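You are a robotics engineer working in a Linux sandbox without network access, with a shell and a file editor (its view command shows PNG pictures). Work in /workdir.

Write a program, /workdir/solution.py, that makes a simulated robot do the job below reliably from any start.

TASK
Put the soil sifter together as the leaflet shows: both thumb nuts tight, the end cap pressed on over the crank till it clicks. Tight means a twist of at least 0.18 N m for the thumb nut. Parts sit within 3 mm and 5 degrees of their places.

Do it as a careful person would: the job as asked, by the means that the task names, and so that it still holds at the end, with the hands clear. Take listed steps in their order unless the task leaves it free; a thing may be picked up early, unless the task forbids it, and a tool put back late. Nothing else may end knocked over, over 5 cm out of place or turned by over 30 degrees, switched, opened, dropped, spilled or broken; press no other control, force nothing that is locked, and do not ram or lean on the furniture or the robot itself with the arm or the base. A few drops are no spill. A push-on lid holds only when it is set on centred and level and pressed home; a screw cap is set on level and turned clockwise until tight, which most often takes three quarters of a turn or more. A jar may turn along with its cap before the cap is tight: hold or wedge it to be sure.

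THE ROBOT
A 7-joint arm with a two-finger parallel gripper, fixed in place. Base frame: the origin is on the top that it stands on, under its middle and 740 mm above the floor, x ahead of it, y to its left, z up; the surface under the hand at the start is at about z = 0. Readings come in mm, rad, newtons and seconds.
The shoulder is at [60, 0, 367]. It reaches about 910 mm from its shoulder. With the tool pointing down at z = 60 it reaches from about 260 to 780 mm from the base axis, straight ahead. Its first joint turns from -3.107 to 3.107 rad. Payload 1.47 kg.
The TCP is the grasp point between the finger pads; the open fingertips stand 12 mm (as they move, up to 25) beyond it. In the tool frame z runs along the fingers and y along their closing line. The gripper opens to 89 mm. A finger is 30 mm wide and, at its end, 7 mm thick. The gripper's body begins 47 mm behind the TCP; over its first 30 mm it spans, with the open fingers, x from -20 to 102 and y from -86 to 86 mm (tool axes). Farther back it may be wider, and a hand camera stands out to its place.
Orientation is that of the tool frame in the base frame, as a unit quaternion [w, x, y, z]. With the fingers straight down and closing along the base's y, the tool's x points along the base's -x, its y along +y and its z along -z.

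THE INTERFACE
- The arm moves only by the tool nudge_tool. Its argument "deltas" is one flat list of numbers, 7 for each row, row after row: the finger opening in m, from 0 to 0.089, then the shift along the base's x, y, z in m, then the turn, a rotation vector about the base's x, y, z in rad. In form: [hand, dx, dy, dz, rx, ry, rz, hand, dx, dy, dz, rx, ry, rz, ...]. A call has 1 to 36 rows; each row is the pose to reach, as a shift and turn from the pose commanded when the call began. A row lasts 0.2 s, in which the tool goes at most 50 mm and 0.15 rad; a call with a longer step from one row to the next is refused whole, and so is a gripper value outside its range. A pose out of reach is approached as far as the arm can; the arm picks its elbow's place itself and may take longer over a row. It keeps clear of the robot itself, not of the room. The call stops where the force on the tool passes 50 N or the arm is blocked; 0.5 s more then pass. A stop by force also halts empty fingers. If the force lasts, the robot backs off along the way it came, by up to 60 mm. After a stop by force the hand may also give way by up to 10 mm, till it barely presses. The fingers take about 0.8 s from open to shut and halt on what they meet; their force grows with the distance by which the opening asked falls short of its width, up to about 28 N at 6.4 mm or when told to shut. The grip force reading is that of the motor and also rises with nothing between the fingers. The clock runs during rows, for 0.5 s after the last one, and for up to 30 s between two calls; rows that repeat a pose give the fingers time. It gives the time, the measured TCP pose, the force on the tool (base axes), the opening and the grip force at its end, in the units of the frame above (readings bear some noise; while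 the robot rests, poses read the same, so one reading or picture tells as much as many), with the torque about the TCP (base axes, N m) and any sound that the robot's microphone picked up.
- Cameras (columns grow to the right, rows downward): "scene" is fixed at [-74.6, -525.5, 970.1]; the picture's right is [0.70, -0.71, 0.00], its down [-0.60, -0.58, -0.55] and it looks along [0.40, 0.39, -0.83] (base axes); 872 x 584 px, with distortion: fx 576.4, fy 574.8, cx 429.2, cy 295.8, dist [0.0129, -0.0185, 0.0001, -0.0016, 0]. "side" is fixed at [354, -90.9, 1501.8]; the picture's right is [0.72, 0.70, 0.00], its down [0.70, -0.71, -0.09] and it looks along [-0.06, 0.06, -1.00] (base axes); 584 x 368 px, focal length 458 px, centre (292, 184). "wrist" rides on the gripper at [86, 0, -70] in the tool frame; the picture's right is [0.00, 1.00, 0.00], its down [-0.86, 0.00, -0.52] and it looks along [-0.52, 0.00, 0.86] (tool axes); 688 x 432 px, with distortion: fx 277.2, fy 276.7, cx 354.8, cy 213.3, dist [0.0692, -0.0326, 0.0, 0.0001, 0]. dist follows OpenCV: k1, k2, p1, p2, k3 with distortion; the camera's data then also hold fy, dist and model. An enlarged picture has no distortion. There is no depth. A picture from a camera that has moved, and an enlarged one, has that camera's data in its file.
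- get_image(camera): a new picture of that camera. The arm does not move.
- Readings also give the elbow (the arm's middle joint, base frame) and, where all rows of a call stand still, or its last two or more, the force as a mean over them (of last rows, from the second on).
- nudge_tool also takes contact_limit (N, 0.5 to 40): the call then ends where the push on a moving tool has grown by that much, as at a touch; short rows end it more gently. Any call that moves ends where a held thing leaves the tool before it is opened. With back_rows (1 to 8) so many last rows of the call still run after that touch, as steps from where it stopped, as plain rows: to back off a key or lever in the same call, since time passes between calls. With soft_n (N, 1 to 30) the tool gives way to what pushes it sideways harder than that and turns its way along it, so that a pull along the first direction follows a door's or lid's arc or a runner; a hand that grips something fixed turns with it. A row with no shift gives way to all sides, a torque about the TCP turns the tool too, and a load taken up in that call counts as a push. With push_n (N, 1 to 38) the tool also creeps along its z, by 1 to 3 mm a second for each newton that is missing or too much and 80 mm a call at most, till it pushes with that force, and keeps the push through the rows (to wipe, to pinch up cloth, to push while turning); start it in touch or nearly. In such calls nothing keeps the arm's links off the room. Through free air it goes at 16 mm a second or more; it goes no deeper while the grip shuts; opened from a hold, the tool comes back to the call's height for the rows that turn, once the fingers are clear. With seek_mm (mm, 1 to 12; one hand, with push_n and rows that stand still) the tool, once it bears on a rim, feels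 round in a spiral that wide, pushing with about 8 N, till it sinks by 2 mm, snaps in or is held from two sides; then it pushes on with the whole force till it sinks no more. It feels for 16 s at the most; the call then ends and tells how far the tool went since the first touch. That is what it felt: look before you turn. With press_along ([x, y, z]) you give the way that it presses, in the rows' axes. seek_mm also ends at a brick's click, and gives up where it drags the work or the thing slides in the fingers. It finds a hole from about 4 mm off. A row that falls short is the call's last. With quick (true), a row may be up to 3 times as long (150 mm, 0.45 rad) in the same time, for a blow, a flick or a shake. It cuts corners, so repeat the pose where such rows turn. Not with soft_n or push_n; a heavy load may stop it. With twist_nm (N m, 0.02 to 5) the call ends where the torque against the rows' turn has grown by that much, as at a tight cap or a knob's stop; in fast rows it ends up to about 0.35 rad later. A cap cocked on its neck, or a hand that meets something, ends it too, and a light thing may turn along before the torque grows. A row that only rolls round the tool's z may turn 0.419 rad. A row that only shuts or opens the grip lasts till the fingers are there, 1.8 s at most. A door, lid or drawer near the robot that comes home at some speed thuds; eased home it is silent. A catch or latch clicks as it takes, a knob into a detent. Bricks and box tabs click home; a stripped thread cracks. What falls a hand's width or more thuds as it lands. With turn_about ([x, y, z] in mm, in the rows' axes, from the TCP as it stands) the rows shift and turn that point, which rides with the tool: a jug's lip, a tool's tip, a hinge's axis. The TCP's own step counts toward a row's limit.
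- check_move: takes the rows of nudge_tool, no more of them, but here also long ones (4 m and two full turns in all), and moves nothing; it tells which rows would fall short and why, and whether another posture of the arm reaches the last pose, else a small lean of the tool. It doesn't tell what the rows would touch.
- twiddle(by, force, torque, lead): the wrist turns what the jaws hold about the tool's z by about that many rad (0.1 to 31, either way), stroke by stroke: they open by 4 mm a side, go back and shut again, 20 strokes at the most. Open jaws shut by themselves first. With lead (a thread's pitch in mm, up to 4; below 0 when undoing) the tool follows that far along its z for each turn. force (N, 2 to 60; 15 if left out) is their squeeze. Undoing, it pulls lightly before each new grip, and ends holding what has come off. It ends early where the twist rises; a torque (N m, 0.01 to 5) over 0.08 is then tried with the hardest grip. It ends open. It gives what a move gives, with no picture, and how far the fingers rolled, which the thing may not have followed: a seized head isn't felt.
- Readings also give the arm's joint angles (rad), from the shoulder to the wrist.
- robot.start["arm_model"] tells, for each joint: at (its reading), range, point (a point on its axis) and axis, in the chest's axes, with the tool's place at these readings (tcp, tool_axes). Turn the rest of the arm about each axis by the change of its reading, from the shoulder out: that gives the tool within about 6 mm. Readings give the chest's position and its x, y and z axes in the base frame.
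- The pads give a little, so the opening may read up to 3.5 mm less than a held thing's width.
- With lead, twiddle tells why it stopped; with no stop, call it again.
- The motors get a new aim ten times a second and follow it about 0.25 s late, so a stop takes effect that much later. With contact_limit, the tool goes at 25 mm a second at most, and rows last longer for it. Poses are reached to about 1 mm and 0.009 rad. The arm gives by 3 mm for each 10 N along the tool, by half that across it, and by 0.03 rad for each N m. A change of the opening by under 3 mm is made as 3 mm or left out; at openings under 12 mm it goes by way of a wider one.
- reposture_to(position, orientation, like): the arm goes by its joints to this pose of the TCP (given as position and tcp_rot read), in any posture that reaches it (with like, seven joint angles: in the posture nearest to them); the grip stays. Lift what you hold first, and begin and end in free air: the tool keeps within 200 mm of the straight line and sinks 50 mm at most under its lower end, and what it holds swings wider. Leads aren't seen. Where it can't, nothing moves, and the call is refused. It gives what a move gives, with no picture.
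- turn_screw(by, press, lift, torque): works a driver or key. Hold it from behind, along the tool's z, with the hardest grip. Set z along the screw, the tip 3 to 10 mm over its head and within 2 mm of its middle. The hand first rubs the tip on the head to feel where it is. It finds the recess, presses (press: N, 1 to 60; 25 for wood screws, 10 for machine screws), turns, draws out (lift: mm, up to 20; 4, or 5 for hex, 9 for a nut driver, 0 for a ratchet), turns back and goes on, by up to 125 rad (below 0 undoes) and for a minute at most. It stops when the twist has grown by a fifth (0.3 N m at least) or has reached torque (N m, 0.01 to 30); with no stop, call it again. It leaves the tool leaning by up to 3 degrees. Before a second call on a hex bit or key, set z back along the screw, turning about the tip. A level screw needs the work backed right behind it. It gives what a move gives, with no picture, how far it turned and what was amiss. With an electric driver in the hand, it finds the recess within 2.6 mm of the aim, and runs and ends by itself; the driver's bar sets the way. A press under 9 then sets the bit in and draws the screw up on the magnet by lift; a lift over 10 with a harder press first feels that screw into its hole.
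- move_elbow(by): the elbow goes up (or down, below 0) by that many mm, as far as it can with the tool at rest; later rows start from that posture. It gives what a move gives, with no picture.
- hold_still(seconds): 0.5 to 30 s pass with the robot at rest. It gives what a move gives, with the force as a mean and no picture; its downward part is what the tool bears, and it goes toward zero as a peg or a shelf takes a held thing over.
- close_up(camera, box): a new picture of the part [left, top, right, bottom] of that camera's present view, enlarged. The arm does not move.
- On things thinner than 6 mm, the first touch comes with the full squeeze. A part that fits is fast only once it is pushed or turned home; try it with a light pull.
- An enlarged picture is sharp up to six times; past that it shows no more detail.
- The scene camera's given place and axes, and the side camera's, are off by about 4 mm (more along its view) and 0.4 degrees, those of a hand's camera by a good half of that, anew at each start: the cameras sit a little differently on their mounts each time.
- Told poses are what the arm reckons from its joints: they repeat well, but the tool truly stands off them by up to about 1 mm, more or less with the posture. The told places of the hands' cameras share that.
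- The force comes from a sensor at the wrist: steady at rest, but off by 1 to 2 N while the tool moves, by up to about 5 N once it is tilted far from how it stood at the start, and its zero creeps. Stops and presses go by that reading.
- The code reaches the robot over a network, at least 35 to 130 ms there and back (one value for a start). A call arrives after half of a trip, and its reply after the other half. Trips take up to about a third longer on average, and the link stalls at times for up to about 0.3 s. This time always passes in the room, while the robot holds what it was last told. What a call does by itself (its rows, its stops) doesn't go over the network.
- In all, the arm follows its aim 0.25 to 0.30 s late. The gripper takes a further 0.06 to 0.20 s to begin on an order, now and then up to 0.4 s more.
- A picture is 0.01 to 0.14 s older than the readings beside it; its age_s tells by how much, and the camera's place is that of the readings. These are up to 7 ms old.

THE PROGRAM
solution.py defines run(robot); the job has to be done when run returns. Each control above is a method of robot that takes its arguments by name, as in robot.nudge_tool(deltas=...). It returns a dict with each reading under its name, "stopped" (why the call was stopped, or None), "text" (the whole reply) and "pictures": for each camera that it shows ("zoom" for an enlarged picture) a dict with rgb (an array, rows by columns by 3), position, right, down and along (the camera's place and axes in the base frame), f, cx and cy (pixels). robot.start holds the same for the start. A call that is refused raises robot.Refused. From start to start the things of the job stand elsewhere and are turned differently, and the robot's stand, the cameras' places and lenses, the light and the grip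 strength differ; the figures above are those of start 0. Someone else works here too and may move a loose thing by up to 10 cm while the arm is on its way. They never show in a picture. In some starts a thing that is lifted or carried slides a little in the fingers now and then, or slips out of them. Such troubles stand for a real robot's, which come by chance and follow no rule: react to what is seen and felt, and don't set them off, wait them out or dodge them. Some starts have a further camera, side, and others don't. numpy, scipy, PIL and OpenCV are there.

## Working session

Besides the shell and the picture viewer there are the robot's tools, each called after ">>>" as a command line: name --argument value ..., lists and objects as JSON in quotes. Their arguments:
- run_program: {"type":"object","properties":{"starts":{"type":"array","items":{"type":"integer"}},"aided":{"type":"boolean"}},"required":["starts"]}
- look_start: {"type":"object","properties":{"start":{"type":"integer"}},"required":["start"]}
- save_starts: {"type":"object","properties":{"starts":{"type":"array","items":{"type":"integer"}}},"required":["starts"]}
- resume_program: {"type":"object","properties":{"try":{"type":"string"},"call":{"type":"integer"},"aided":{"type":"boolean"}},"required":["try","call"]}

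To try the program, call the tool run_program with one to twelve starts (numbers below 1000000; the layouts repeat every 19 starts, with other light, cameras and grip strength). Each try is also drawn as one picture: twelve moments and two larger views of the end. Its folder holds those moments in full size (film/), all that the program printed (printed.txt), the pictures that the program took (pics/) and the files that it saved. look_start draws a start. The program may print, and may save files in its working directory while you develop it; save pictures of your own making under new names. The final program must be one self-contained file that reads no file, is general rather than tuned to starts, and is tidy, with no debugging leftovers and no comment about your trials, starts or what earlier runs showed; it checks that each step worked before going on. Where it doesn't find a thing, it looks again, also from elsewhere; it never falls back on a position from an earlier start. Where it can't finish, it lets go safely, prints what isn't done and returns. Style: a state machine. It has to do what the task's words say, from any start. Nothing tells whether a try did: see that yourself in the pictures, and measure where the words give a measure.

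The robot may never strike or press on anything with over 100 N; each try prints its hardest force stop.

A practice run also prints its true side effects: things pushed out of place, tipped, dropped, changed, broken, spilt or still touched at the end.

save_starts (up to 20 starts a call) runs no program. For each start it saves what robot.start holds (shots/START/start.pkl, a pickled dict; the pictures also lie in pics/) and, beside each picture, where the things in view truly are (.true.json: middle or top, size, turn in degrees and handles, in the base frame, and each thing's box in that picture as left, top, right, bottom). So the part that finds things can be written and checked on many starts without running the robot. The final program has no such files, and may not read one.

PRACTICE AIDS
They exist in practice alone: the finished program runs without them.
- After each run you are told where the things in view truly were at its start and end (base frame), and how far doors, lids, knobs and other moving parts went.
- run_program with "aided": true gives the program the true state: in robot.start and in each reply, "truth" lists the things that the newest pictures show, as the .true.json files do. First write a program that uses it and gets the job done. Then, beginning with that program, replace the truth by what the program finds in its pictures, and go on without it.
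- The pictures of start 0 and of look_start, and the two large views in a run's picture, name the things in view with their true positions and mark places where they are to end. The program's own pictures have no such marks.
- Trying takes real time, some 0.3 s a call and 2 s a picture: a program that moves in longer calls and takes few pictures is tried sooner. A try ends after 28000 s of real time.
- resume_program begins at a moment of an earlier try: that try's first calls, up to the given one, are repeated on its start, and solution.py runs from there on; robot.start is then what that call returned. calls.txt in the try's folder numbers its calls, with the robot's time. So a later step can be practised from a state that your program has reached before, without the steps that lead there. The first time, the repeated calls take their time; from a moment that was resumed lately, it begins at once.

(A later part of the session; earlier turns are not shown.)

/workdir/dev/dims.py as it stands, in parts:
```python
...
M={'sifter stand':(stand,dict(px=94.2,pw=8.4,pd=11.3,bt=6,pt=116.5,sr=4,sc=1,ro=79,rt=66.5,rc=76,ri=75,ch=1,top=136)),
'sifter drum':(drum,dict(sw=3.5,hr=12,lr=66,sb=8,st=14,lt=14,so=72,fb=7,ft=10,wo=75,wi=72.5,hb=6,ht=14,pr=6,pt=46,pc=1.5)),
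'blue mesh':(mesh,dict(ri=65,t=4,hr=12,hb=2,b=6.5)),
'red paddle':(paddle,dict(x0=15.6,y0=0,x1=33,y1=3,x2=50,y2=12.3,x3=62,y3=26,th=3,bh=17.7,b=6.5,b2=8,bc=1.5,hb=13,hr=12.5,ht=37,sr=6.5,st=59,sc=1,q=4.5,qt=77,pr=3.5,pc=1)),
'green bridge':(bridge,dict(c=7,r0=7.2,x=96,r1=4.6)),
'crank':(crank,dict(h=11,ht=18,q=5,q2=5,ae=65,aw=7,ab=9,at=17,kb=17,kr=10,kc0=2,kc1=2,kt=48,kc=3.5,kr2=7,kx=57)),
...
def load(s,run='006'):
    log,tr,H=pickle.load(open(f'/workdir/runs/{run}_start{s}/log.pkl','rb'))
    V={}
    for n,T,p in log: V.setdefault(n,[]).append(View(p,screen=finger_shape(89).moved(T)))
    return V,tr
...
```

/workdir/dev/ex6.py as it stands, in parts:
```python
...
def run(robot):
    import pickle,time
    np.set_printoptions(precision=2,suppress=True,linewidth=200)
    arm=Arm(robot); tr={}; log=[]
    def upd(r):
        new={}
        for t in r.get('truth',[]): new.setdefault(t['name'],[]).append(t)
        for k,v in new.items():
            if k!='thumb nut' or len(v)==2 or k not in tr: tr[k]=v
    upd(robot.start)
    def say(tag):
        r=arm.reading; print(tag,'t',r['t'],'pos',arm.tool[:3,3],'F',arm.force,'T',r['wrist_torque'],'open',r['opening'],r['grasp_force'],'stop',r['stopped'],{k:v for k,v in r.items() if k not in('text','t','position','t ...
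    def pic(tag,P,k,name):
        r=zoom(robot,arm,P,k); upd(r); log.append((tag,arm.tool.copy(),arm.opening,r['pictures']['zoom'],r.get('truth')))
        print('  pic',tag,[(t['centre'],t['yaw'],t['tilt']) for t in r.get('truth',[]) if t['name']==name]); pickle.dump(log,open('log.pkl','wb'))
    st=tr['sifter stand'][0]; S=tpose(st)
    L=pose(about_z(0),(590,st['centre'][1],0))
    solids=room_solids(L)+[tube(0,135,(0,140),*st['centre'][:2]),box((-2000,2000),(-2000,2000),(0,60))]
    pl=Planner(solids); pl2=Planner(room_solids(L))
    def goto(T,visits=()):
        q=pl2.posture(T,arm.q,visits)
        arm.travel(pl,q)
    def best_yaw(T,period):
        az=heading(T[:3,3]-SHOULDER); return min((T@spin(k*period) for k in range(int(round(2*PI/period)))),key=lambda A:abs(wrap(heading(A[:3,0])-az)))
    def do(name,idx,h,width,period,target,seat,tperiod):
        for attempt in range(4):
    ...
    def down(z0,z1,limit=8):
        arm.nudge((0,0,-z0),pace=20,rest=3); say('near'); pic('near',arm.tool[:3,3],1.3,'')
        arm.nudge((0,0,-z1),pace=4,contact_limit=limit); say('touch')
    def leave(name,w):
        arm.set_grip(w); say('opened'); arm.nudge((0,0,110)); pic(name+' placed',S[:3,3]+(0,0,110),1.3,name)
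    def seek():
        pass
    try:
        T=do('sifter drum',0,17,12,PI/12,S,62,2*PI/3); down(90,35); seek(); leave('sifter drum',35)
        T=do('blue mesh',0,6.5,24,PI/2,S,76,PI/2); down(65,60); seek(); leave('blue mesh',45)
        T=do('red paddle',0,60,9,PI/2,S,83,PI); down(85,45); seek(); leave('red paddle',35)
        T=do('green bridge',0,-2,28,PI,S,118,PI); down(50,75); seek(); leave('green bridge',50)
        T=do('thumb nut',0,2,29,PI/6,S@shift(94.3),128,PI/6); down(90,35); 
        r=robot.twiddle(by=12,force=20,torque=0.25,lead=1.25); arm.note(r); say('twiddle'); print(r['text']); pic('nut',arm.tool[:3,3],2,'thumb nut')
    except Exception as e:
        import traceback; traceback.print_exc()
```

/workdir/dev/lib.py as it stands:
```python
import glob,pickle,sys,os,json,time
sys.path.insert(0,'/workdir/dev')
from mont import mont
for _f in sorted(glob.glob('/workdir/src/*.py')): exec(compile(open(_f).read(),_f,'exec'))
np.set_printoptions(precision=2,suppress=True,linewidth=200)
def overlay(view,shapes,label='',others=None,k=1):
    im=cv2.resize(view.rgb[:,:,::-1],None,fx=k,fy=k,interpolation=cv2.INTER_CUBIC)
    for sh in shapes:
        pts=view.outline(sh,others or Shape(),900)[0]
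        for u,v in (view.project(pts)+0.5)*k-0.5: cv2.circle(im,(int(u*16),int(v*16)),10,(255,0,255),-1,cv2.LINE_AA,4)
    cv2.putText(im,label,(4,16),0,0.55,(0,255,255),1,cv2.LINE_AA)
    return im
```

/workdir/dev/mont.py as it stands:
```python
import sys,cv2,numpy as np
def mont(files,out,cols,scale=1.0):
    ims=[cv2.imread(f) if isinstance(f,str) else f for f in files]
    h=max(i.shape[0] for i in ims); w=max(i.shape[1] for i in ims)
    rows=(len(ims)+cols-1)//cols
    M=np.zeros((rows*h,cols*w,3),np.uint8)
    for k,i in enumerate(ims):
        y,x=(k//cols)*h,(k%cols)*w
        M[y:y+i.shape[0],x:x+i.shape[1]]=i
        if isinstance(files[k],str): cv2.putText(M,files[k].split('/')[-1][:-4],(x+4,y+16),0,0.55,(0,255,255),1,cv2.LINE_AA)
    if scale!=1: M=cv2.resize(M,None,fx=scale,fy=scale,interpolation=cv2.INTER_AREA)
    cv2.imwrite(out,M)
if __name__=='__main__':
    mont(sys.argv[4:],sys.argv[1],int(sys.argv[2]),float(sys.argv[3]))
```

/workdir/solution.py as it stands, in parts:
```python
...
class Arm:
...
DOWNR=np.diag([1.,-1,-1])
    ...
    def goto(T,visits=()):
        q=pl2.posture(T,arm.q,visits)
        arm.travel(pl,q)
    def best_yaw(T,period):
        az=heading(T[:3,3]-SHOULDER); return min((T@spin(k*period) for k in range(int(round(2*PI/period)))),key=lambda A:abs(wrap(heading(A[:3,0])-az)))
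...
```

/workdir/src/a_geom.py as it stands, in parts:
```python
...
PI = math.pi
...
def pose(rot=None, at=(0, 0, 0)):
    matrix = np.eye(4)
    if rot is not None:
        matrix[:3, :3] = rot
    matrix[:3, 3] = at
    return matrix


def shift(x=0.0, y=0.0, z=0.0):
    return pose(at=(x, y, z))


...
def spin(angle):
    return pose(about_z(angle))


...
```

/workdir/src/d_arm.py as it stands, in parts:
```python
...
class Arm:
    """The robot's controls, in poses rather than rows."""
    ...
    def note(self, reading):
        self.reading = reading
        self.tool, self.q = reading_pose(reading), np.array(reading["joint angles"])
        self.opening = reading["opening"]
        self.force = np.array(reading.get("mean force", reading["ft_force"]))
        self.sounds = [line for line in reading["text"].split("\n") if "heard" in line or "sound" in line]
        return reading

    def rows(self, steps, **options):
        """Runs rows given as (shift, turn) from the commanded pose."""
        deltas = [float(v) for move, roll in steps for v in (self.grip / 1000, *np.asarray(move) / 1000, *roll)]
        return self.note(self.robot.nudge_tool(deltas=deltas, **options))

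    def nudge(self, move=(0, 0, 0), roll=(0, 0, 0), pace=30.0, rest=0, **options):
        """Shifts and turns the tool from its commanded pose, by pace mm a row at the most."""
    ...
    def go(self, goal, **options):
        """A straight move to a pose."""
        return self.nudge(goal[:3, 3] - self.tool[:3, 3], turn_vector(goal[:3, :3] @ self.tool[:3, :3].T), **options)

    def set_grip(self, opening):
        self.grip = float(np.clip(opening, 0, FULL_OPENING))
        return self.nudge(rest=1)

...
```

View /tmp/a.png

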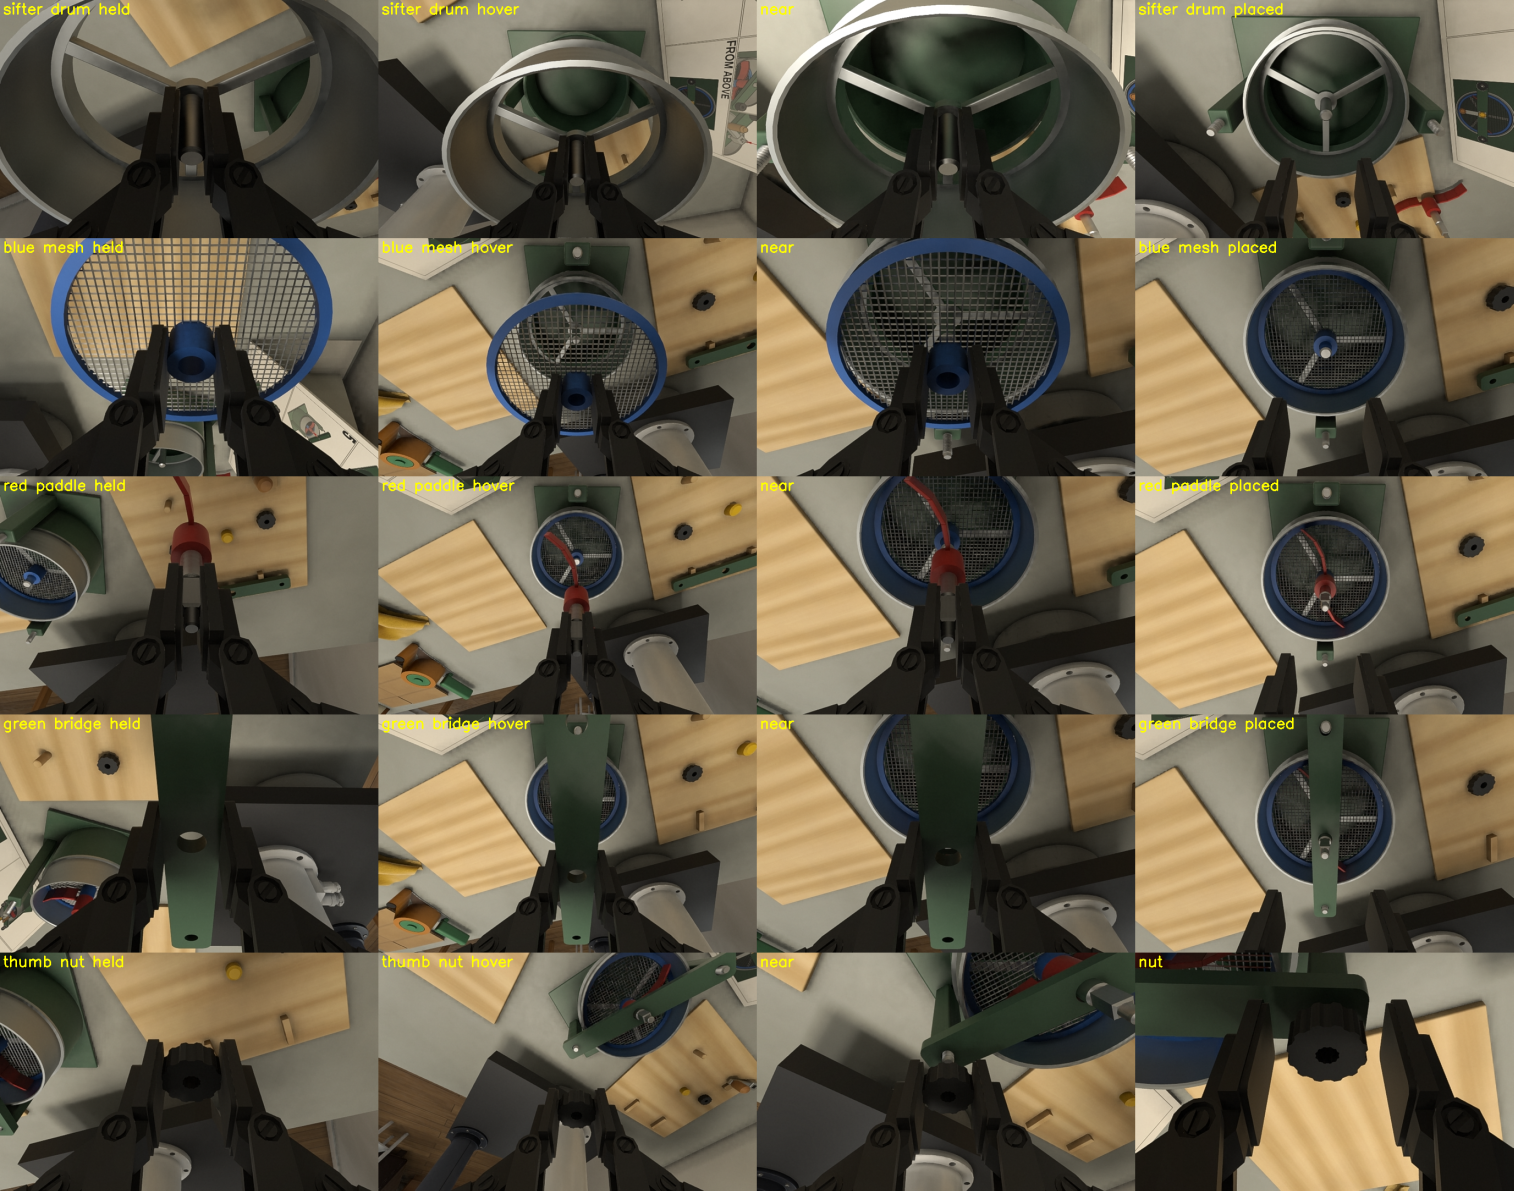

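```bash
cd /workdir
python3 - <<'E'
s=open('dev/ex6.py').read()
s=s.replace("    arm=Arm(robot); tr={}; log=[]\n","    robot.start=robot.get_image(camera='wrist'); arm=Arm(robot); tr={}; log=[]\n")
s=s.replace("    upd(robot.start)\n","    upd(robot.start); upd(robot.get_image(camera='scene')); tr['thumb nut']=[dict(name='thumb nut',centre=[315.,-288,17],yaw=49,tilt=0)]\n    tr['crank']=[dict(name='crank',centre=[403.,-309,33],yaw=116,tilt=0)];tr['yellow end cap']=[dict(name='yellow end cap',centre=[298.,-221,17],yaw=0,tilt=0)]\n")
s=s.replace("if k!='thumb nut' or len(v)==2 or k not in tr: tr[k]=v","tr[k]=v if k!='thumb nut' else ([t for t in v if t['centre'][2]<100] or tr.get(k))")
s=s.replace("(0,140),*st","(0,170),*st")
a=s.index("        T=do('sifter drum'"); b=s.index("    except Exception")
s=s[:a]+'''        arm.grip=43
        r=robot.twiddle(by=31,force=20,torque=0.25,lead=1.25); arm.note(r); say('twiddle'); print(r['text']); pic('nut',arm.tool[:3,3],2,'thumb nut')
        arm.set_grip(0); say('grip')
        for i in range(8):
            arm.rows([((0,0,0),(0,0,-0.03))]*3); say('twist')
            if abs(arm.reading['wrist_torque'][2])>0.45: break
        leave('thumb nut',50)
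        T=do('thumb nut',0,2,29,PI/6,S@shift(-94.3),128,PI/6); down(90,35)
        r=robot.twiddle(by=31,force=20,torque=0.25,lead=1.25); arm.note(r); say('twiddle'); pic('nut',arm.tool[:3,3],2,'thumb nut')
        r=robot.twiddle(by=31,force=20,torque=0.25,lead=1.25); arm.note(r); say('twiddle'); pic('nut',arm.tool[:3,3],2,'thumb nut')
        leave('thumb nut',50)
        T=do('crank',0,1.5,22,PI,S@spin(PI/2),137,PI); down(75,45); leave('crank',45)
        T=do('yellow end cap',0,2,20,PI/12,S,154,PI/12); down(90,30,4)
        for i in range(12):
            arm.nudge((0,0,-1),rest=2); say('press'); pic('cap',arm.tool[:3,3],3,'yellow end cap')
            if arm.force[2]>40: break
        leave('yellow end cap',45)
'''+s[b:]
open('dev/ex7.py','w').write(s)
E
cat src/a_geom.py src/d_arm.py dev/ex7.py > solution.py; tail -2 runs/008_start9/calls.txt
```

```text
98 172.8 s twiddle
99 172.8 s close_up
```

>>> resume_program --try "008_start9" --call 99 --aided true

```text
start 9: the program crashed; ended at 173 s after 1 calls; force stops 0; side effects: none; picture: runs/009_start9/film.png
truly, at the start (base frame, mm): sifter stand middle [341.0, 81.0, 68.0], turned 158.0 degrees; sifter drum middle [238.0, 342.0, 35.0], turned -90.0 degrees; blue mesh middle [392.0, 476.0, 19.0], turned -90.0 degrees; red paddle middle [435.0, -192.0, 52.0], turned 166.0 degrees; green bridge middle [176.0, -210.0, 26.0], turned -89.0 degrees; crank middle [403.0, -309.0, 33.0], turned 116.0 degrees; thumb nut middle [291.0, -131.0, 17.0], turned 159.0 degrees; thumb nut middle [315.0, -288.0, 17.0], turned 49.0 degrees; yellow end cap middle [298.0, -221.0, 17.0], turned -142.0 degrees; sifter leaflet middle [590.0, 80.0, 133.0], turned -90.0 degrees; right sifter parts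 board middle [296.0, -207.0, 19.0], turned -89.0 degrees
truly, at the end (base frame, mm): sifter stand middle [341.0, 81.0, 68.0], turned 158.0 degrees; sifter drum middle [341.0, 81.0, 84.0], turned -82.0 degrees; blue mesh middle [342.0, 81.0, 81.0], turned 158.0 degrees; red paddle middle [341.0, 81.0, 121.0], turned 158.0 degrees; green bridge middle [340.0, 81.0, 123.0], turned -22.0 degrees; crank middle [403.0, -309.0, 33.0], turned 116.0 degrees; thumb nut middle [254.0, 117.0, 141.0], turned -109.0 degrees; thumb nut middle [315.0, -288.0, 17.0], turned 49.0 degrees; yellow end cap middle [298.0, -221.0, 17.0], turned -142.0 degrees; left sifter parts board middle [310.0, 404.0, 5.0], turned -90.0 degrees; sifter leaflet middle [590.0, 80.0, 133.0], turned -90.0 degrees; right sifter parts board middle [296.0, -207.0, 19.0], turned -89.0 degrees
Traceback (most recent call last):
  File "solution.py", line 478, in run
    robot.start=robot.get_image(camera='wrist'); arm=Arm(robot); tr={}; log=[]
                                                     ~~~^^^^^^^
  File "solution.py", line 401, in __init__
    self.grip = min(FULL_OPENING, robot.start["opening"])
                                  ~~~~~~~~~~~^^^^^^^^^^^
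KeyError: 'opening'
```

```bash
cd /workdir && python3 - <<'E'
s=open('dev/ex7.py').read()
s=s.replace("robot.start=robot.get_image(camera='wrist');","g=robot.get_image(camera='wrist'); print(g['text'],list(g)); robot.start={**robot.hold_still(seconds=0.5),'pictures':g['pictures'],'truth':g['truth']};")
open('dev/ex7.py','w').write(s)
E
cat src/a_geom.py src/d_arm.py dev/ex7.py > solution.py
```

```text
(no output)
```

>>> resume_program --try "008_start9" --call 99 --aided true

```text
start 9: the program ran to its end; ended at 457 s after 98 calls; force stops 0; side effects: none; picture: runs/010_start9/film.png
truly, at the start (base frame, mm): sifter stand middle [341.0, 81.0, 68.0], turned 158.0 degrees; sifter drum middle [238.0, 342.0, 35.0], turned -90.0 degrees; blue mesh middle [392.0, 476.0, 19.0], turned -90.0 degrees; red paddle middle [435.0, -192.0, 52.0], turned 166.0 degrees; green bridge middle [176.0, -210.0, 26.0], turned -89.0 degrees; crank middle [403.0, -309.0, 33.0], turned 116.0 degrees; thumb nut middle [291.0, -131.0, 17.0], turned 159.0 degrees; thumb nut middle [315.0, -288.0, 17.0], turned 49.0 degrees; yellow end cap middle [298.0, -221.0, 17.0], turned -142.0 degrees; sifter leaflet middle [590.0, 80.0, 133.0], turned -90.0 degrees; right sifter parts board middle [296.0, -207.0, 19.0], turned -89.0 degrees
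truly, at the end (base frame, mm): sifter stand middle [341.0, 81.0, 68.0], turned 158.0 degrees; sifter drum middle [341.0, 81.0, 84.0], turned -82.0 degrees; blue mesh middle [342.0, 81.0, 81.0], turned 158.0 degrees; red paddle middle [341.0, 80.0, 121.0], turned 158.0 degrees; green bridge middle [341.0, 81.0, 123.0], turned -22.0 degrees; crank middle [330.0, 52.0, 159.0], turned -112.0 degrees; thumb nut middle [254.0, 116.0, 138.0], turned 27.0 degrees; thumb nut middle [428.0, 45.0, 137.0], turned -51.0 degrees; yellow end cap middle [342.0, 80.0, 168.0], turned -87.0 degrees; sifter leaflet middle [590.0, 80.0, 133.0], turned -90.0 degrees; right sifter parts board middle [296.0, -207.0, 19.0], turned -89.0 degrees; left sifter parts board middle [310.0, 404.0, 5.0], turned -90.0 degrees
 T [0.01, 0.02, -0.02] open 19.5 27.7 stop None {}
  pic near []
touch t 437.4 pos [341.1  80.6 191. ] F [-0.1 -0.1  0.8] T [0.06, 0.0, -0.02] open 19.5 27.7 stop stopped in row 5: the force on the tool changed by as much as was asked; the commanded pose now lies on the row's line, as far along as the tool got {'stopped in row 5': "the force on the tool changed by as much as was asked; the commanded pose now lies on the row's line, as far along as the tool got"}
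press t 438.7 pos [341.4  80.8 190.9] F [-0.23 -0.19  2.56] T [0.07, 0.0, -0.02] open 19.5 28.1 stop None {}
  pic cap [([342.0, 81.0, 172.0], -82.0, 0)]
press t 440.0 pos [342.3  81.3 190.8] F [-0.15 -0.07  4.41] T [0.1, 0.0, -0.02] open 19.5 28.2 stop None {}
  pic cap [([343.0, 82.0, 172.0], -82.0, 0)]
press t 441.3 pos [342.8  81.4 190.7] F [-0.25  0.21  6.59] T [0.13, 0.02, -0.02] open 19.5 28.0 stop None {}
  pic cap [([343.0, 82.0, 172.0], -82.0, 0)]
press t 442.6 pos [342.7  81.9 190.6] F [-0.17  0.5   7.96] T [0.1, 0.0, -0.02] open 19.5 28.4 stop None {}
  pic cap [([343.0, 82.0, 172.0], -82.0, 0)]
press t 443.9 pos [343.3  82.2 190.2] F [-0.78  0.66  9.94] T [0.1, 0.04, -0.03] open 19.5 28.1 stop None {}
  pic cap [([344.0, 82.0, 172.0], -82.0, 0)]
press t 445.2 pos [343.3  82.2 190.2] F [-0.75  0.31 10.57] T [0.09, 0.03, -0.03] open 19.5 27.8 stop None {}
  pic cap [([344.0, 82.0, 172.0], -82.0, 0)]
press t 446.6 pos [343.8  81.8 190.5] F [-1.37  0.91 12.73] T [0.07, 0.04, -0.03] open 19.5 28.9 stop None {}
  pic cap [([344.0, 82.0, 172.0], -82.0, 1)]
press t 447.9 pos [344.6  82.1 189.2] F [-0.33  0.65 12.93] T [0.05, 0.03, -0.02] open 19.5 27.7 stop None {}
  pic cap [([345.0, 82.0, 171.0], -84.0, 8)]
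press t 449.2 pos [344.8  82.4 188.1] F [ 0.44  0.3  12.16] T [0.05, 0.03, -0.02] open 19.5 27.3 stop None {}
  pic cap [([346.0, 82.0, 171.0], -85.0, 15)]
press t 450.5 pos [344.8  81.8 187.1] F [ 0.43  0.57 12.79] T [0.07, 0.02, -0.01] open 19.5 27.9 stop None {}
  pic cap [([345.0, 82.0, 170.0], -86.0, 19)]
press t 451.8 pos [344.8  82.1 186. ] F [ 0.29  0.69 11.86] T [0.09, 0.02, -0.02] open 19.5 28.1 stop None {}
  pic cap [([346.0, 82.0, 169.0], -86.0, 26)]
press t 453.1 pos [344.   81.8 183.8] F [-0.2   1.18 12.13] T [0.1, -0.03, -0.01] open 19.5 27.4 stop None {}
  pic cap [([344.0, 82.0, 167.0], -86.0, 26)]
opened t 455.1 pos [343.7  81.7 184. ] F [-0.17 -0.03  0.61] T [0.01, -0.01, -0.02] open 45.3 0.0 stop None {}
  pic yellow end cap placed [([342.0, 80.0, 168.0], -87.0, 23)]
```

```bash
cd /workdir && cut -c1-260 runs/010_start9/printed.txt | grep -v -e '^chest' -e '^joint' -e '^elbow'
```

```text
taken ['stopped', 'text', 'taken', 'truth', 'pictures']
twiddle t 234.6 pos [253.2 116.3 155.2] F [-0.43  0.2   0.15] T [-0.03, -0.09, -0.01] open 43.5 0.0 stop None {'fingers rolled': 16.232, 'strokes': 6}
t: 234.6
position: [253.2, 116.3, 155.2]
tcp_rot: [0.003, -0.34, 0.941, 0.001]
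ft_force: [-0.6, 0.1, 0.3]
mean force: [-0.43, 0.2, 0.15]
wrist_torque: [-0.03, -0.09, -0.01]
opening: 43.5
grasp_force: 0.0
fingers rolled: 16.232
strokes: 6
  pic nut [([254.0, 117.0, 138.0], 41.0, 0), ([315.0, -288.0, 17.0], 49.0, 0)]
grip t 236.1 pos [253.3 116.3 155.2] F [-0.47  0.14  0.42] T [-0.05, -0.09, 0.01] open 28.8 28.0 stop None {}
twist t 237.3 pos [253.3 116.3 155.2] F [-0.28 -0.33  0.24] T [0.07, -0.08, -0.04] open 28.8 27.9 stop None {}
twist t 238.5 pos [253.2 116.3 155.2] F [-0.53  0.17  0.18] T [-0.01, -0.07, 0.01] open 28.8 27.7 stop None {}
twist t 239.7 pos [253.2 116.3 155.2] F [-0.55  0.19  0.02] T [0.01, -0.08, 0.01] open 28.8 27.8 stop None {}
twist t 241.0 pos [253.2 116.3 155.2] F [-0.34 -0.1  -0.02] T [0.05, -0.03, 0.01] open 28.8 27.7 stop None {}
twist t 242.2 pos [253.2 116.3 155.2] F [ 0.15 -0.12  0.27] T [-0.02, -0.02, -0.02] open 28.8 27.6 stop None {}
twist t 243.4 pos [253.2 116.3 155.2] F [-0.1  -0.13  0.22] T [0.02, -0.02, 0.01] open 28.8 28.1 stop None {}
twist t 244.6 pos [253.2 116.4 155.2] F [-0.57  0.11  0.22] T [0.0, -0.06, 0.02] open 28.8 28.1 stop None {}
twist t 245.8 pos [253.2 116.4 155.2] F [-0.26  0.07  0.29] T [0.02, -0.03, 0.02] open 28.8 27.7 stop None {}
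opened t 247.0 pos [253.2 116.4 155.2] F [-0.21 -0.09  0.01] T [0.02, -0.04, -0.01] open 49.5 0.0 stop None {}
  pic thumb nut placed [([254.0, 117.0, 138.0], 27.0, 0), ([315.0, -288.0, 17.0], 49.0, 0)]
  pic thumb nut far [([254.0, 117.0, 138.0], 27.0, 0), ([315.0, -288.0, 17.0], 49.0, 0)]
  pic thumb nut above [([254.0, 117.0, 138.0], 27.0, 0), ([315.0, -288.0, 17.0], 49.0, 0)]
at grasp t 258.4 pos [ 315.5 -288.6   34.6] F [-0.4 -0.1 -0.1] T [0.01, -0.07, -0.01] open 49.5 0.1 stop None {}
closed t 259.8 pos [ 315.1 -288.1   34.6] F [-0.32 -0.18  0.08] T [0.03, -0.03, -0.01] open 28.8 27.4 stop None {}
lifted30 t 261.6 pos [ 315.1 -288.2   64.6] F [-0.29  0.06 -0.09] T [-0.02, -0.03, -0.01] open 28.8 27.6 stop None {}
lifted t 264.6 pos [ 315.2 -287.3  234.9] F [-0.56  0.04 -0.02] T [0.01, -0.07, -0.02] open 28.8 28.3 stop None {}
  pic thumb nut held [([254.0, 117.0, 138.0], 27.0, 0), ([315.0, -287.0, 217.0], 49.0, 0)]
  pic thumb nut hover [([254.0, 117.0, 138.0], 27.0, 0), ([429.0, 46.0, 246.0], 98.0, 0)]
near t 269.1 pos [428.3  45.1 174.2] F [-0.14 -0.09 -0.21] T [0.01, -0.04, -0.01] open 28.8 27.9 stop None {}
  pic near []
touch t 270.8 pos [428.3  45.2 160.7] F [-0.4  0.1  0.5] T [0.01, -0.05, 0.02] open 28.8 27.4 stop stopped in row 5: the force on the tool changed by as much as was asked; the commanded pose now lies on the row's line, as far along as the tool got {'stopped in
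twiddle t 333.5 pos [427.8  45.2 156.9] F [-0.27 -0.3   0.31] T [0.05, -0.02, -0.01] open 42.9 0.1 stop None {'fingers rolled': 18.326, 'strokes': 7}
  pic nut [([254.0, 116.0, 138.0], 27.0, 0), ([428.0, 45.0, 140.0], 129.0, 0)]
twiddle t 394.1 pos [428.   45.6 153.5] F [-0.27  0.02  0.35] T [0.01, -0.02, -0.02] open 42.9 0.1 stop None {'fingers rolled': 15.708, 'strokes': 6}
  pic nut [([254.0, 116.0, 138.0], 27.0, 0), ([428.0, 45.0, 137.0], -51.0, 0)]
opened t 395.6 pos [428.   45.6 153.5] F [-0.27  0.01  0.34] T [0.01, -0.04, -0.01] open 49.5 0.0 stop None {}
  pic thumb nut placed [([254.0, 116.0, 138.0], 27.0, 0), ([428.0, 45.0, 137.0], -51.0, 0)]
  pic crank far [([403.0, -309.0, 33.0], 116.0, 0)]
  pic crank above [([403.0, -309.0, 33.0], 116.0, 0)]
at grasp t 403.8 pos [ 415.1 -334.5   34.2] F [ 0.  -0.3  0.3] T [0.05, 0.01, -0.02] open 43.5 0.1 stop None {}
closed t 405.2 pos [ 415.1 -334.3   34.3] F [-0.15 -0.33  0.52] T [0.02, -0.01, -0.03] open 21.9 28.0 stop None {}
lifted30 t 407.0 pos [ 415.3 -334.3   64.4] F [-0.31  0.   -0.3 ] T [0.0, -0.03, -0.02] open 21.9 28.2 stop None {}
lifted t 410.0 pos [ 415.4 -334.1  235.1] F [-0.32 -0.29 -0.03] T [0.06, -0.03, -0.02] open 21.9 27.5 stop None {}
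  pic crank held [([403.0, -309.0, 234.0], 116.0, 0)]
  pic crank hover [([330.0, 55.0, 272.0], -112.0, 0)]
near t 414.4 pos [341.3  80.6 197.8] F [ 0.   -0.34 -0.67] T [0.1, -0.04, -0.01] open 21.9 27.4 stop None {}
  pic near []
touch t 417.4 pos [341.5  81.  162.2] F [-0.3 -0.4  0.2] T [0.1, -0.05, -0.01] open 21.9 28.2 stop stopped in row 11: the force on the tool changed by as much as was asked; the commanded pose now lies on the row's line, as far along as the tool got {'stopped i
opened t 418.8 pos [341.5  81.  162.1] F [-0.3  -0.42  0.06] T [0.08, -0.03, -0.02] open 45.3 0.0 stop None {}
  pic crank placed [([329.0, 52.0, 159.0], -112.0, 7)]
  pic yellow end cap far [([298.0, -221.0, 17.0], -142.0, 0)]
  pic yellow end cap above [([298.0, -221.0, 17.0], -142.0, 0)]
at grasp t 425.2 pos [ 297.6 -220.8   35.4] F [-0.3 -0.2  0. ] T [0.04, -0.03, -0.02] open 42.3 0.2 stop None {}
closed t 426.6 pos [ 297.5 -220.7   35.6] F [-0.26 -0.23  0.17] T [0.04, -0.04, -0.02] open 19.5 28.0 stop None {}
lifted30 t 428.4 pos [ 298.1 -221.    65.3] F [-0.26 -0.22 -0.05] T [0.05, -0.03, -0.02] open 19.5 27.8 stop None {}
lifted t 431.4 pos [ 297.5 -221.4  236.1] F [-0.43 -0.1   0.05] T [0.02, -0.05, -0.02] open 19.5 27.8 stop None {}
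  pic yellow end cap held [([298.0, -222.0, 218.0], -142.0, 0)]
  pic yellow end cap hover [([341.0, 81.0, 272.0], -82.0, 0)]
near t 435.9 pos [340.9  81.  200.5] F [ 0.18 -0.06 -0.18] T [0.01, 0.02, -0.02] open 19.5 27.7 stop None {}
  pic near []
touch t 437.4 pos [341.1  80.6 191. ] F [-0.1 -0.1  0.8] T [0.06, 0.0, -0.02] open 19.5 27.7 stop stopped in row 5: the force on the tool changed by as much as was asked; the commanded pose now lies on the row's line, as far along as the tool got {'stopped in 
press t 438.7 pos [341.4  80.8 190.9] F [-0.23 -0.19  2.56] T [0.07, 0.0, -0.02] open 19.5 28.1 stop None {}
  pic cap [([342.0, 81.0, 172.0], -82.0, 0)]
press t 440.0 pos [342.3  81.3 190.8] F [-0.15 -0.07  4.41] T [0.1, 0.0, -0.02] open 19.5 28.2 stop None {}
  pic cap [([343.0, 82.0, 172.0], -82.0, 0)]
press t 441.3 pos [342.8  81.4 190.7] F [-0.25  0.21  6.59] T [0.13, 0.02, -0.02] open 19.5 28.0 stop None {}
  pic cap [([343.0, 82.0, 172.0], -82.0, 0)]
press t 442.6 pos [342.7  81.9 190.6] F [-0.17  0.5   7.96] T [0.1, 0.0, -0.02] open 19.5 28.4 stop None {}
  pic cap [([343.0, 82.0, 172.0], -82.0, 0)]
press t 443.9 pos [343.3  82.2 190.2] F [-0.78  0.66  9.94] T [0.1, 0.04, -0.03] open 19.5 28.1 stop None {}
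  pic cap [([344.0, 82.0, 172.0], -82.0, 0)]
press t 445.2 pos [343.3  82.2 190.2] F [-0.75  0.31 10.57] T [0.09, 0.03, -0.03] open 19.5 27.8 stop None {}
  pic cap [([344.0, 82.0, 172.0], -82.0, 0)]
press t 446.6 pos [343.8  81.8 190.5] F [-1.37  0.91 12.73] T [0.07, 0.04, -0.03] open 19.5 28.9 stop None {}
  pic cap [([344.0, 82.0, 172.0], -82.0, 1)]
press t 447.9 pos [344.6  82.1 189.2] F [-0.33  0.65 12.93] T [0.05, 0.03, -0.02] open 19.5 27.7 stop None {}
  pic cap [([345.0, 82.0, 171.0], -84.0, 8)]
press t 449.2 pos [344.8  82.4 188.1] F [ 0.44  0.3  12.16] T [0.05, 0.03, -0.02] open 19.5 27.3 stop None {}
  pic cap [([346.0, 82.0, 171.0], -85.0, 15)]
press t 450.5 pos [344.8  81.8 187.1] F [ 0.43  0.57 12.79] T [0.07, 0.02, -0.01] open 19.5 27.9 stop None {}
  pic cap [([345.0, 82.0, 170.0], -86.0, 19)]
press t 451.8 pos [344.8  82.1 186. ] F [ 0.29  0.69 11.86] T [0.09, 0.02, -0.02] open 19.5 28.1 stop None {}
  pic cap [([346.0, 82.0, 169.0], -86.0, 26)]
press t 453.1 pos [344.   81.8 183.8] F [-0.2   1.18 12.13] T [0.1, -0.03, -0.01] open 19.5 27.4 stop None {}
  pic cap [([344.0, 82.0, 167.0], -86.0, 26)]
opened t 455.1 pos [343.7  81.7 184. ] F [-0.17 -0.03  0.61] T [0.01, -0.01, -0.02] open 45.3 0.0 stop None {}
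  pic yellow end cap placed [([342.0, 80.0, 168.0], -87.0, 23)]
```

```bash
cd /workdir && cat > dev/showlog.py <<'E'
import pickle,sys,cv2
sys.path.insert(0,'/workdir/dev')
from mont import mont
log=pickle.load(open(sys.argv[1]+'/log.pkl','rb'))
ims=[]
for i,(tag,T,o,p,tr) in enumerate(log):
    im=p['rgb'][:,:,::-1].copy(); cv2.putText(im,f'{i} {tag}',(5,25),0,0.9,(0,255,255),2); ims.append(im)
print([(i,l[0]) for i,l in enumerate(log)])
ims=[ims[i] for i in eval(sys.argv[2])]
mont(ims,'/tmp/a.png',int(sys.argv[3]),float(sys.argv[4]))
E
python3 dev/showlog.py runs/010_start9 "[13,14,15,16,19,20,21,24,27,29,-2,-1]" 3 0.72
```

```text
[(0, 'nut'), (1, 'thumb nut placed'), (2, 'thumb nut far'), (3, 'thumb nut above'), (4, 'thumb nut held'), (5, 'thumb nut hover'), (6, 'near'), (7, 'nut'), (8, 'nut'), (9, 'thumb nut placed'), (10, 'crank far'), (11, 'crank above'), (12, 'crank held'), (13, 'crank hover'), (14, 'near'), (15, 'crank placed'), (16, 'yellow end cap far'), (17, 'yellow end cap above'), (18, 'yellow end cap held'), (19, 'yellow end cap hover'), (20, 'near'), (21, 'cap'), (22, 'cap'), (23, 'cap'), (24, 'cap'), (25, 'cap'), (26, 'cap'), (27, 'cap'), (28, 'cap'), (29, 'cap'), (30, 'cap'), (31, 'cap'), (32, 'cap'), (33, 'yellow end cap placed')]
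```

View /tmp/a.png

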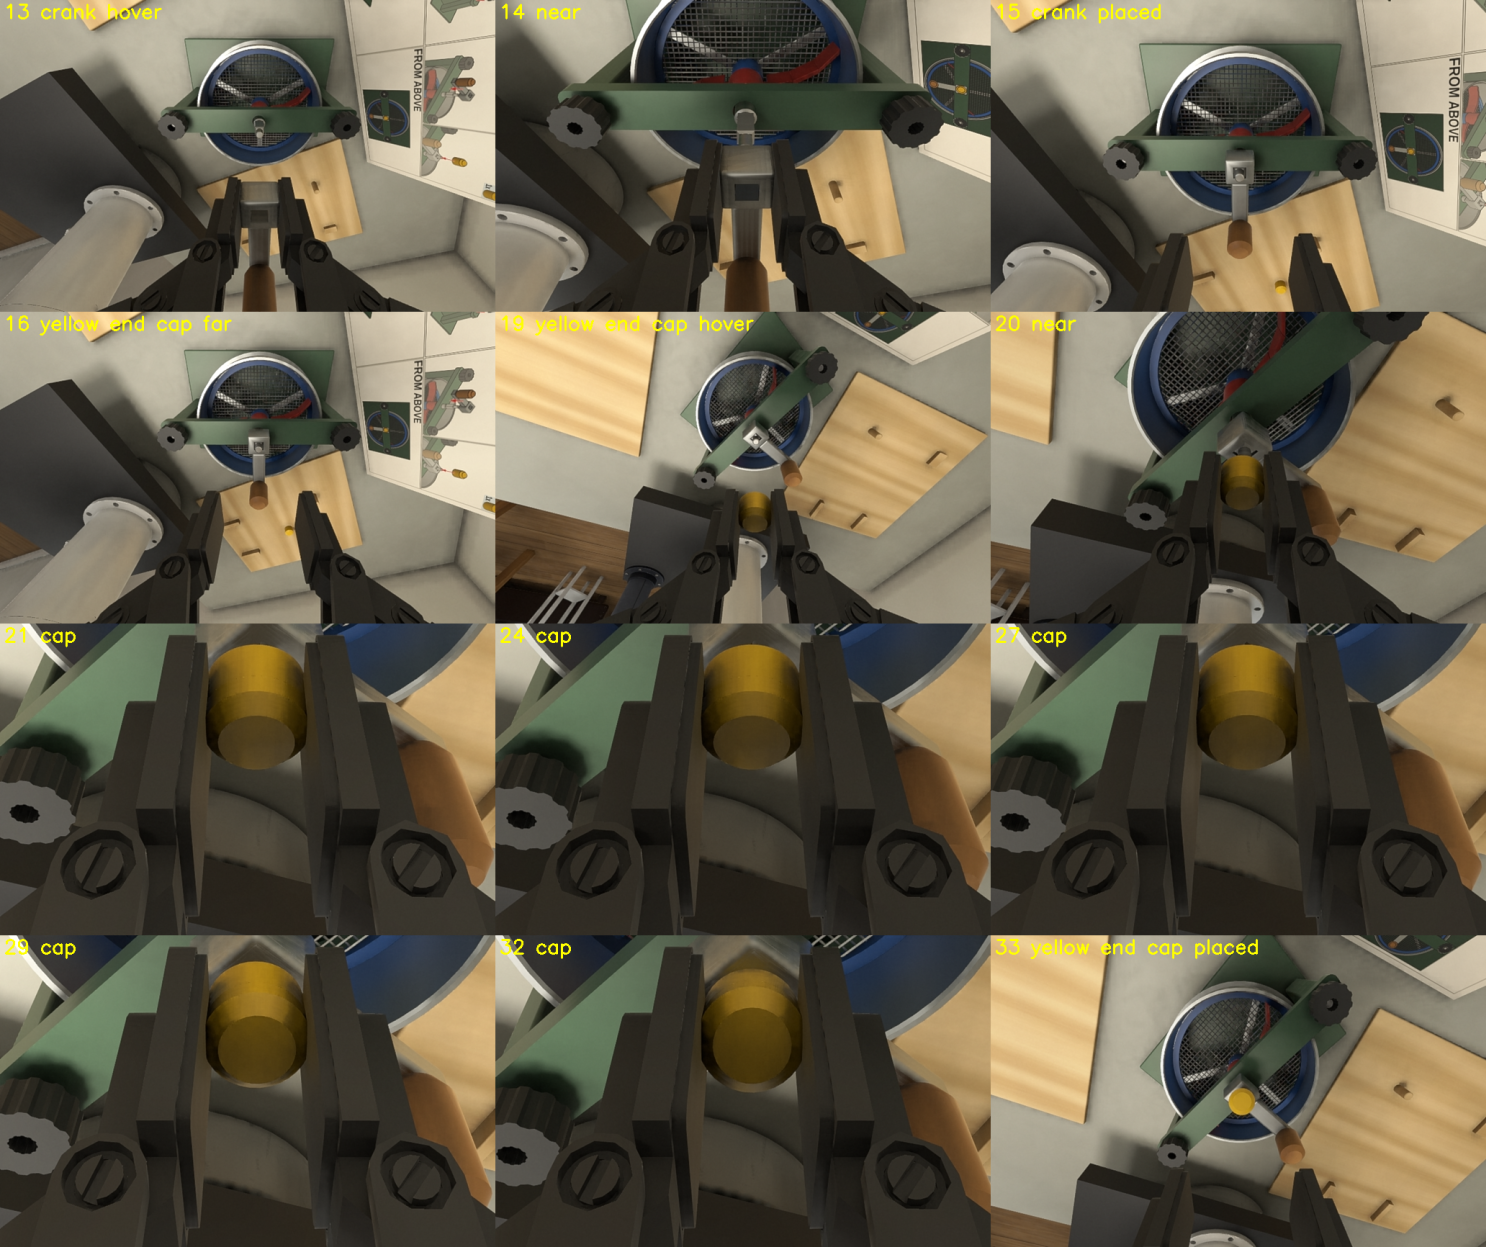

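```bash
cd /workdir/dev && cat > t3.py <<'E'
from dims import *
log=pickle.load(open('../runs/010_start9/log.pkl','rb'))
D,_=pickle.load(open('dims.pkl','rb'))
sh={n:M[n][0](NS(**D[n])) for n in D}
for i in (9,14,15,19,20,21,27,33):
    print(i,log[i][0],[(t['name'][-6:],t['centre'],t['yaw'],t['tilt']) for t in log[i][4] if t['centre'][2]>70 and 'leaf' not in t['name']])
E
python3 t3.py
```

```text
9 thumb nut placed [('r drum', [341.0, 81.0, 84.0], -82.0, 0), ('e mesh', [342.0, 81.0, 81.0], 158.0, 0), ('paddle', [341.0, 81.0, 121.0], 158.0, 0), ('bridge', [340.0, 81.0, 123.0], -22.0, 0), ('mb nut', [254.0, 116.0, 138.0], 27.0, 0), ('mb nut', [428.0, 45.0, 137.0], -51.0, 0)]
14 near [('r drum', [341.0, 81.0, 84.0], -82.0, 0), ('e mesh', [342.0, 81.0, 81.0], 158.0, 0), ('paddle', [341.0, 81.0, 121.0], 158.0, 0), ('bridge', [340.0, 81.0, 123.0], -22.0, 0), ('crank', [331.0, 55.0, 197.0], -112.0, 0), ('mb nut', [254.0, 116.0, 138.0], 27.0, 0), ('mb nut', [428.0, 45.0, 137.0], -51.0, 0)]
15 crank placed [('r drum', [341.0, 81.0, 84.0], -82.0, 0), ('e mesh', [342.0, 81.0, 81.0], 158.0, 0), ('paddle', [341.0, 80.0, 122.0], 158.0, 3), ('bridge', [341.0, 81.0, 123.0], -22.0, 0), ('crank', [329.0, 52.0, 159.0], -112.0, 7), ('mb nut', [254.0, 116.0, 138.0], 27.0, 0), ('mb nut', [428.0, 45.0, 137.0], -51.0, 0)]
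19 yellow end cap hover [('r drum', [341.0, 81.0, 84.0], -82.0, 0), ('e mesh', [342.0, 81.0, 81.0], 158.0, 0), ('paddle', [341.0, 80.0, 122.0], 158.0, 3), ('bridge', [341.0, 81.0, 123.0], -22.0, 0), ('crank', [329.0, 52.0, 159.0], -112.0, 7), ('mb nut', [254.0, 116.0, 138.0], 27.0, 0), ('mb nut', [428.0, 45.0, 137.0], -51.0, 0), ('nd cap', [341.0, 81.0, 272.0], -82.0, 0)]
20 near [('r drum', [341.0, 81.0, 84.0], -82.0, 0), ('e mesh', [342.0, 81.0, 81.0], 158.0, 0), ('paddle', [341.0, 80.0, 122.0], 158.0, 3), ('bridge', [341.0, 81.0, 123.0], -22.0, 0), ('crank', [329.0, 52.0, 159.0], -112.0, 7), ('mb nut', [254.0, 116.0, 138.0], 27.0, 0), ('mb nut', [428.0, 45.0, 137.0], -51.0, 0), ('nd cap', [341.0, 81.0, 182.0], -82.0, 0)]
21 cap [('r drum', [341.0, 81.0, 84.0], -82.0, 0), ('e mesh', [342.0, 81.0, 81.0], 158.0, 0), ('paddle', [341.0, 81.0, 122.0], 158.0, 3), ('bridge', [341.0, 81.0, 123.0], -22.0, 0), ('crank', [329.0, 52.0, 159.0], -112.0, 6), ('mb nut', [254.0, 116.0, 138.0], 27.0, 0), ('mb nut', [428.0, 45.0, 137.0], -51.0, 0), ('nd cap', [342.0, 81.0, 172.0], -82.0, 0)]
27 cap [('r drum', [341.0, 81.0, 84.0], -82.0, 0), ('e mesh', [342.0, 81.0, 81.0], 158.0, 0), ('paddle', [342.0, 81.0, 121.0], 158.0, 0), ('bridge', [341.0, 81.0, 123.0], -22.0, 0), ('crank', [331.0, 54.0, 160.0], -112.0, 4), ('mb nut', [254.0, 116.0, 138.0], 27.0, 0), ('mb nut', [428.0, 45.0, 137.0], -51.0, 0), ('nd cap', [344.0, 82.0, 172.0], -82.0, 1)]
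33 yellow end cap placed [('r drum', [341.0, 81.0, 84.0], -82.0, 0), ('e mesh', [342.0, 81.0, 81.0], 158.0, 0), ('paddle', [341.0, 80.0, 121.0], 158.0, 2), ('bridge', [341.0, 81.0, 123.0], -22.0, 0), ('crank', [330.0, 52.0, 159.0], -112.0, 5), ('mb nut', [254.0, 116.0, 138.0], 27.0, 0), ('mb nut', [428.0, 45.0, 137.0], -51.0, 0), ('nd cap', [342.0, 80.0, 168.0], -87.0, 23)]
```

```bash
cd /workdir
cat runs/010_start9/calls.txt | sed -n '95,175p' | tr '\n' ';'
```

```text
95 130.4 s nudge_tool;96 130.4 s close_up;97 132.1 s nudge_tool;98 172.8 s twiddle;99 172.8 s close_up;100 172.9 s get_image;101 174.0 s hold_still;102 174.0 s get_image;103 234.6 s twiddle;104 234.7 s close_up;105 236.1 s nudge_tool;106 237.3 s nudge_tool;107 238.5 s nudge_tool;108 239.7 s nudge_tool;109 241.0 s nudge_tool;110 242.2 s nudge_tool;111 243.4 s nudge_tool;112 244.6 s nudge_tool;113 245.8 s nudge_tool;114 247.0 s nudge_tool;115 248.5 s nudge_tool;116 248.5 s close_up;117 248.6 s close_up;118 250.4 s reposture_to;119 252.9 s reposture_to;120 255.4 s reposture_to;121 256.5 s nudge_tool;122 256.5 s close_up;123 258.4 s nudge_tool;124 259.8 s nudge_tool;125 261.6 s nudge_tool;126 264.6 s nudge_tool;127 264.7 s close_up;128 266.8 s reposture_to;129 266.8 s close_up;130 269.1 s nudge_tool;131 269.1 s close_up;132 270.8 s nudge_tool;133 333.5 s twiddle;134 333.6 s close_up;135 394.1 s twiddle;136 394.1 s close_up;137 395.6 s nudge_tool;138 397.0 s nudge_tool;139 397.1 s close_up;140 397.1 s close_up;141 400.5 s reposture_to;142 401.7 s nudge_tool;143 401.8 s close_up;144 403.8 s nudge_tool;145 405.2 s nudge_tool;146 407.0 s nudge_tool;147 410.0 s nudge_tool;148 410.1 s close_up;149 412.3 s reposture_to;150 412.4 s close_up;151 414.4 s nudge_tool;152 414.5 s close_up;153 417.4 s nudge_tool;154 418.8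 s nudge_tool;155 420.2 s nudge_tool;156 420.3 s close_up;157 420.4 s close_up;158 422.3 s reposture_to;159 423.3 s nudge_tool;160 423.4 s close_up;161 425.2 s nudge_tool;162 426.6 s nudge_tool;163 428.4 s nudge_tool;164 431.4 s nudge_tool;165 431.5 s close_up;166 433.6 s reposture_to;167 433.6 s close_up;168 435.9 s nudge_tool;169 435.9 s close_up;170 437.4 s nudge_tool;171 438.7 s nudge_tool;172 438.7 s close_up;173 440.0 s nudge_tool;174 440.1 s close_up;175 441.3 s nudge_tool;
```

```bash
cd /workdir && python3 - <<'E'
s=open('dev/ex7.py').read()
a=s.index("        arm.grip=43"); b=s.index("    except Exception")
open('dev/exhead.py','w').write(s[:a]); open('dev/extail.py','w').write(s[b:])
E
cat > dev/mk.sh <<'E'
#!/bin/bash
cd /workdir; cat src/a_geom.py src/d_arm.py dev/exhead.py $1 dev/extail.py > solution.py
E
chmod +x dev/mk.sh
cat > /tmp/e.py <<'E'
        def tw(**k):
            r=robot.twiddle(**k); arm.note(r); say('twiddle'); pic('nut',arm.tool[:3,3],2,'thumb nut')
        def twist():
            arm.set_grip(0); say('grip')
            for i in range(14):
                arm.rows([((0,0,0),(0,0,-0.02))]*3); say('twist')
                if abs(arm.reading['wrist_torque'][2])>0.4: break
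            pic('nut',arm.tool[:3,3],2,'thumb nut')
            arm.set_grip(45); say('open')
        arm.grip=43
        tw(by=31,force=20,torque=0.25,lead=1.25)
        twist()
        tw(by=3,force=20,torque=0.3,lead=1.25)
        leave('thumb nut',50)
        T=shift(0,0,155.2)@S@shift(94.3)@pose(DOWNR); T=best_yaw(T,PI/6); goto(shift(z=80)@T,[T]); arm.go(T,pace=15)
        arm.set_grip(0)
        for i in range(5):
            arm.set_grip(42); arm.rows([((0,0,0),(0,0,0.4*k)) for k in range(1,8)]); arm.set_grip(0)
            arm.rows([((0,0,-0.04*k),(0,0,-0.2*k)) for k in range(1,15)],twist_nm=0.2); say('stroke'); pic('nut',arm.tool[:3,3],2,'thumb nut')
            if arm.reading['stopped']: break
        twist()
        leave('thumb nut',50)
        T=do('crank',0,1.5,22,PI,S@spin(PI/2),137,PI); down(75,45); leave('crank',45)
        T=do('yellow end cap',0,2,20,PI/12,S@shift(0,2.8,0),154,PI/12); down(90,30,4)
        arm.nudge(-S[:3,1]*2.8,rest=2); say('centre'); pic('cap',arm.tool[:3,3],3,'yellow end cap')
        arm.nudge((0,0,-5),pace=2,contact_limit=4); say('touch')
        for i in range(16):
            arm.nudge((0,0,-1),rest=2); say('press'); pic('cap',arm.tool[:3,3],3,'yellow end cap')
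            if arm.force[2]>40 or 'heard' in arm.reading: break
        leave('yellow end cap',45)
        print(log[-1][4])
E
dev/mk.sh /tmp/e.py
```

```text
(no output)
```

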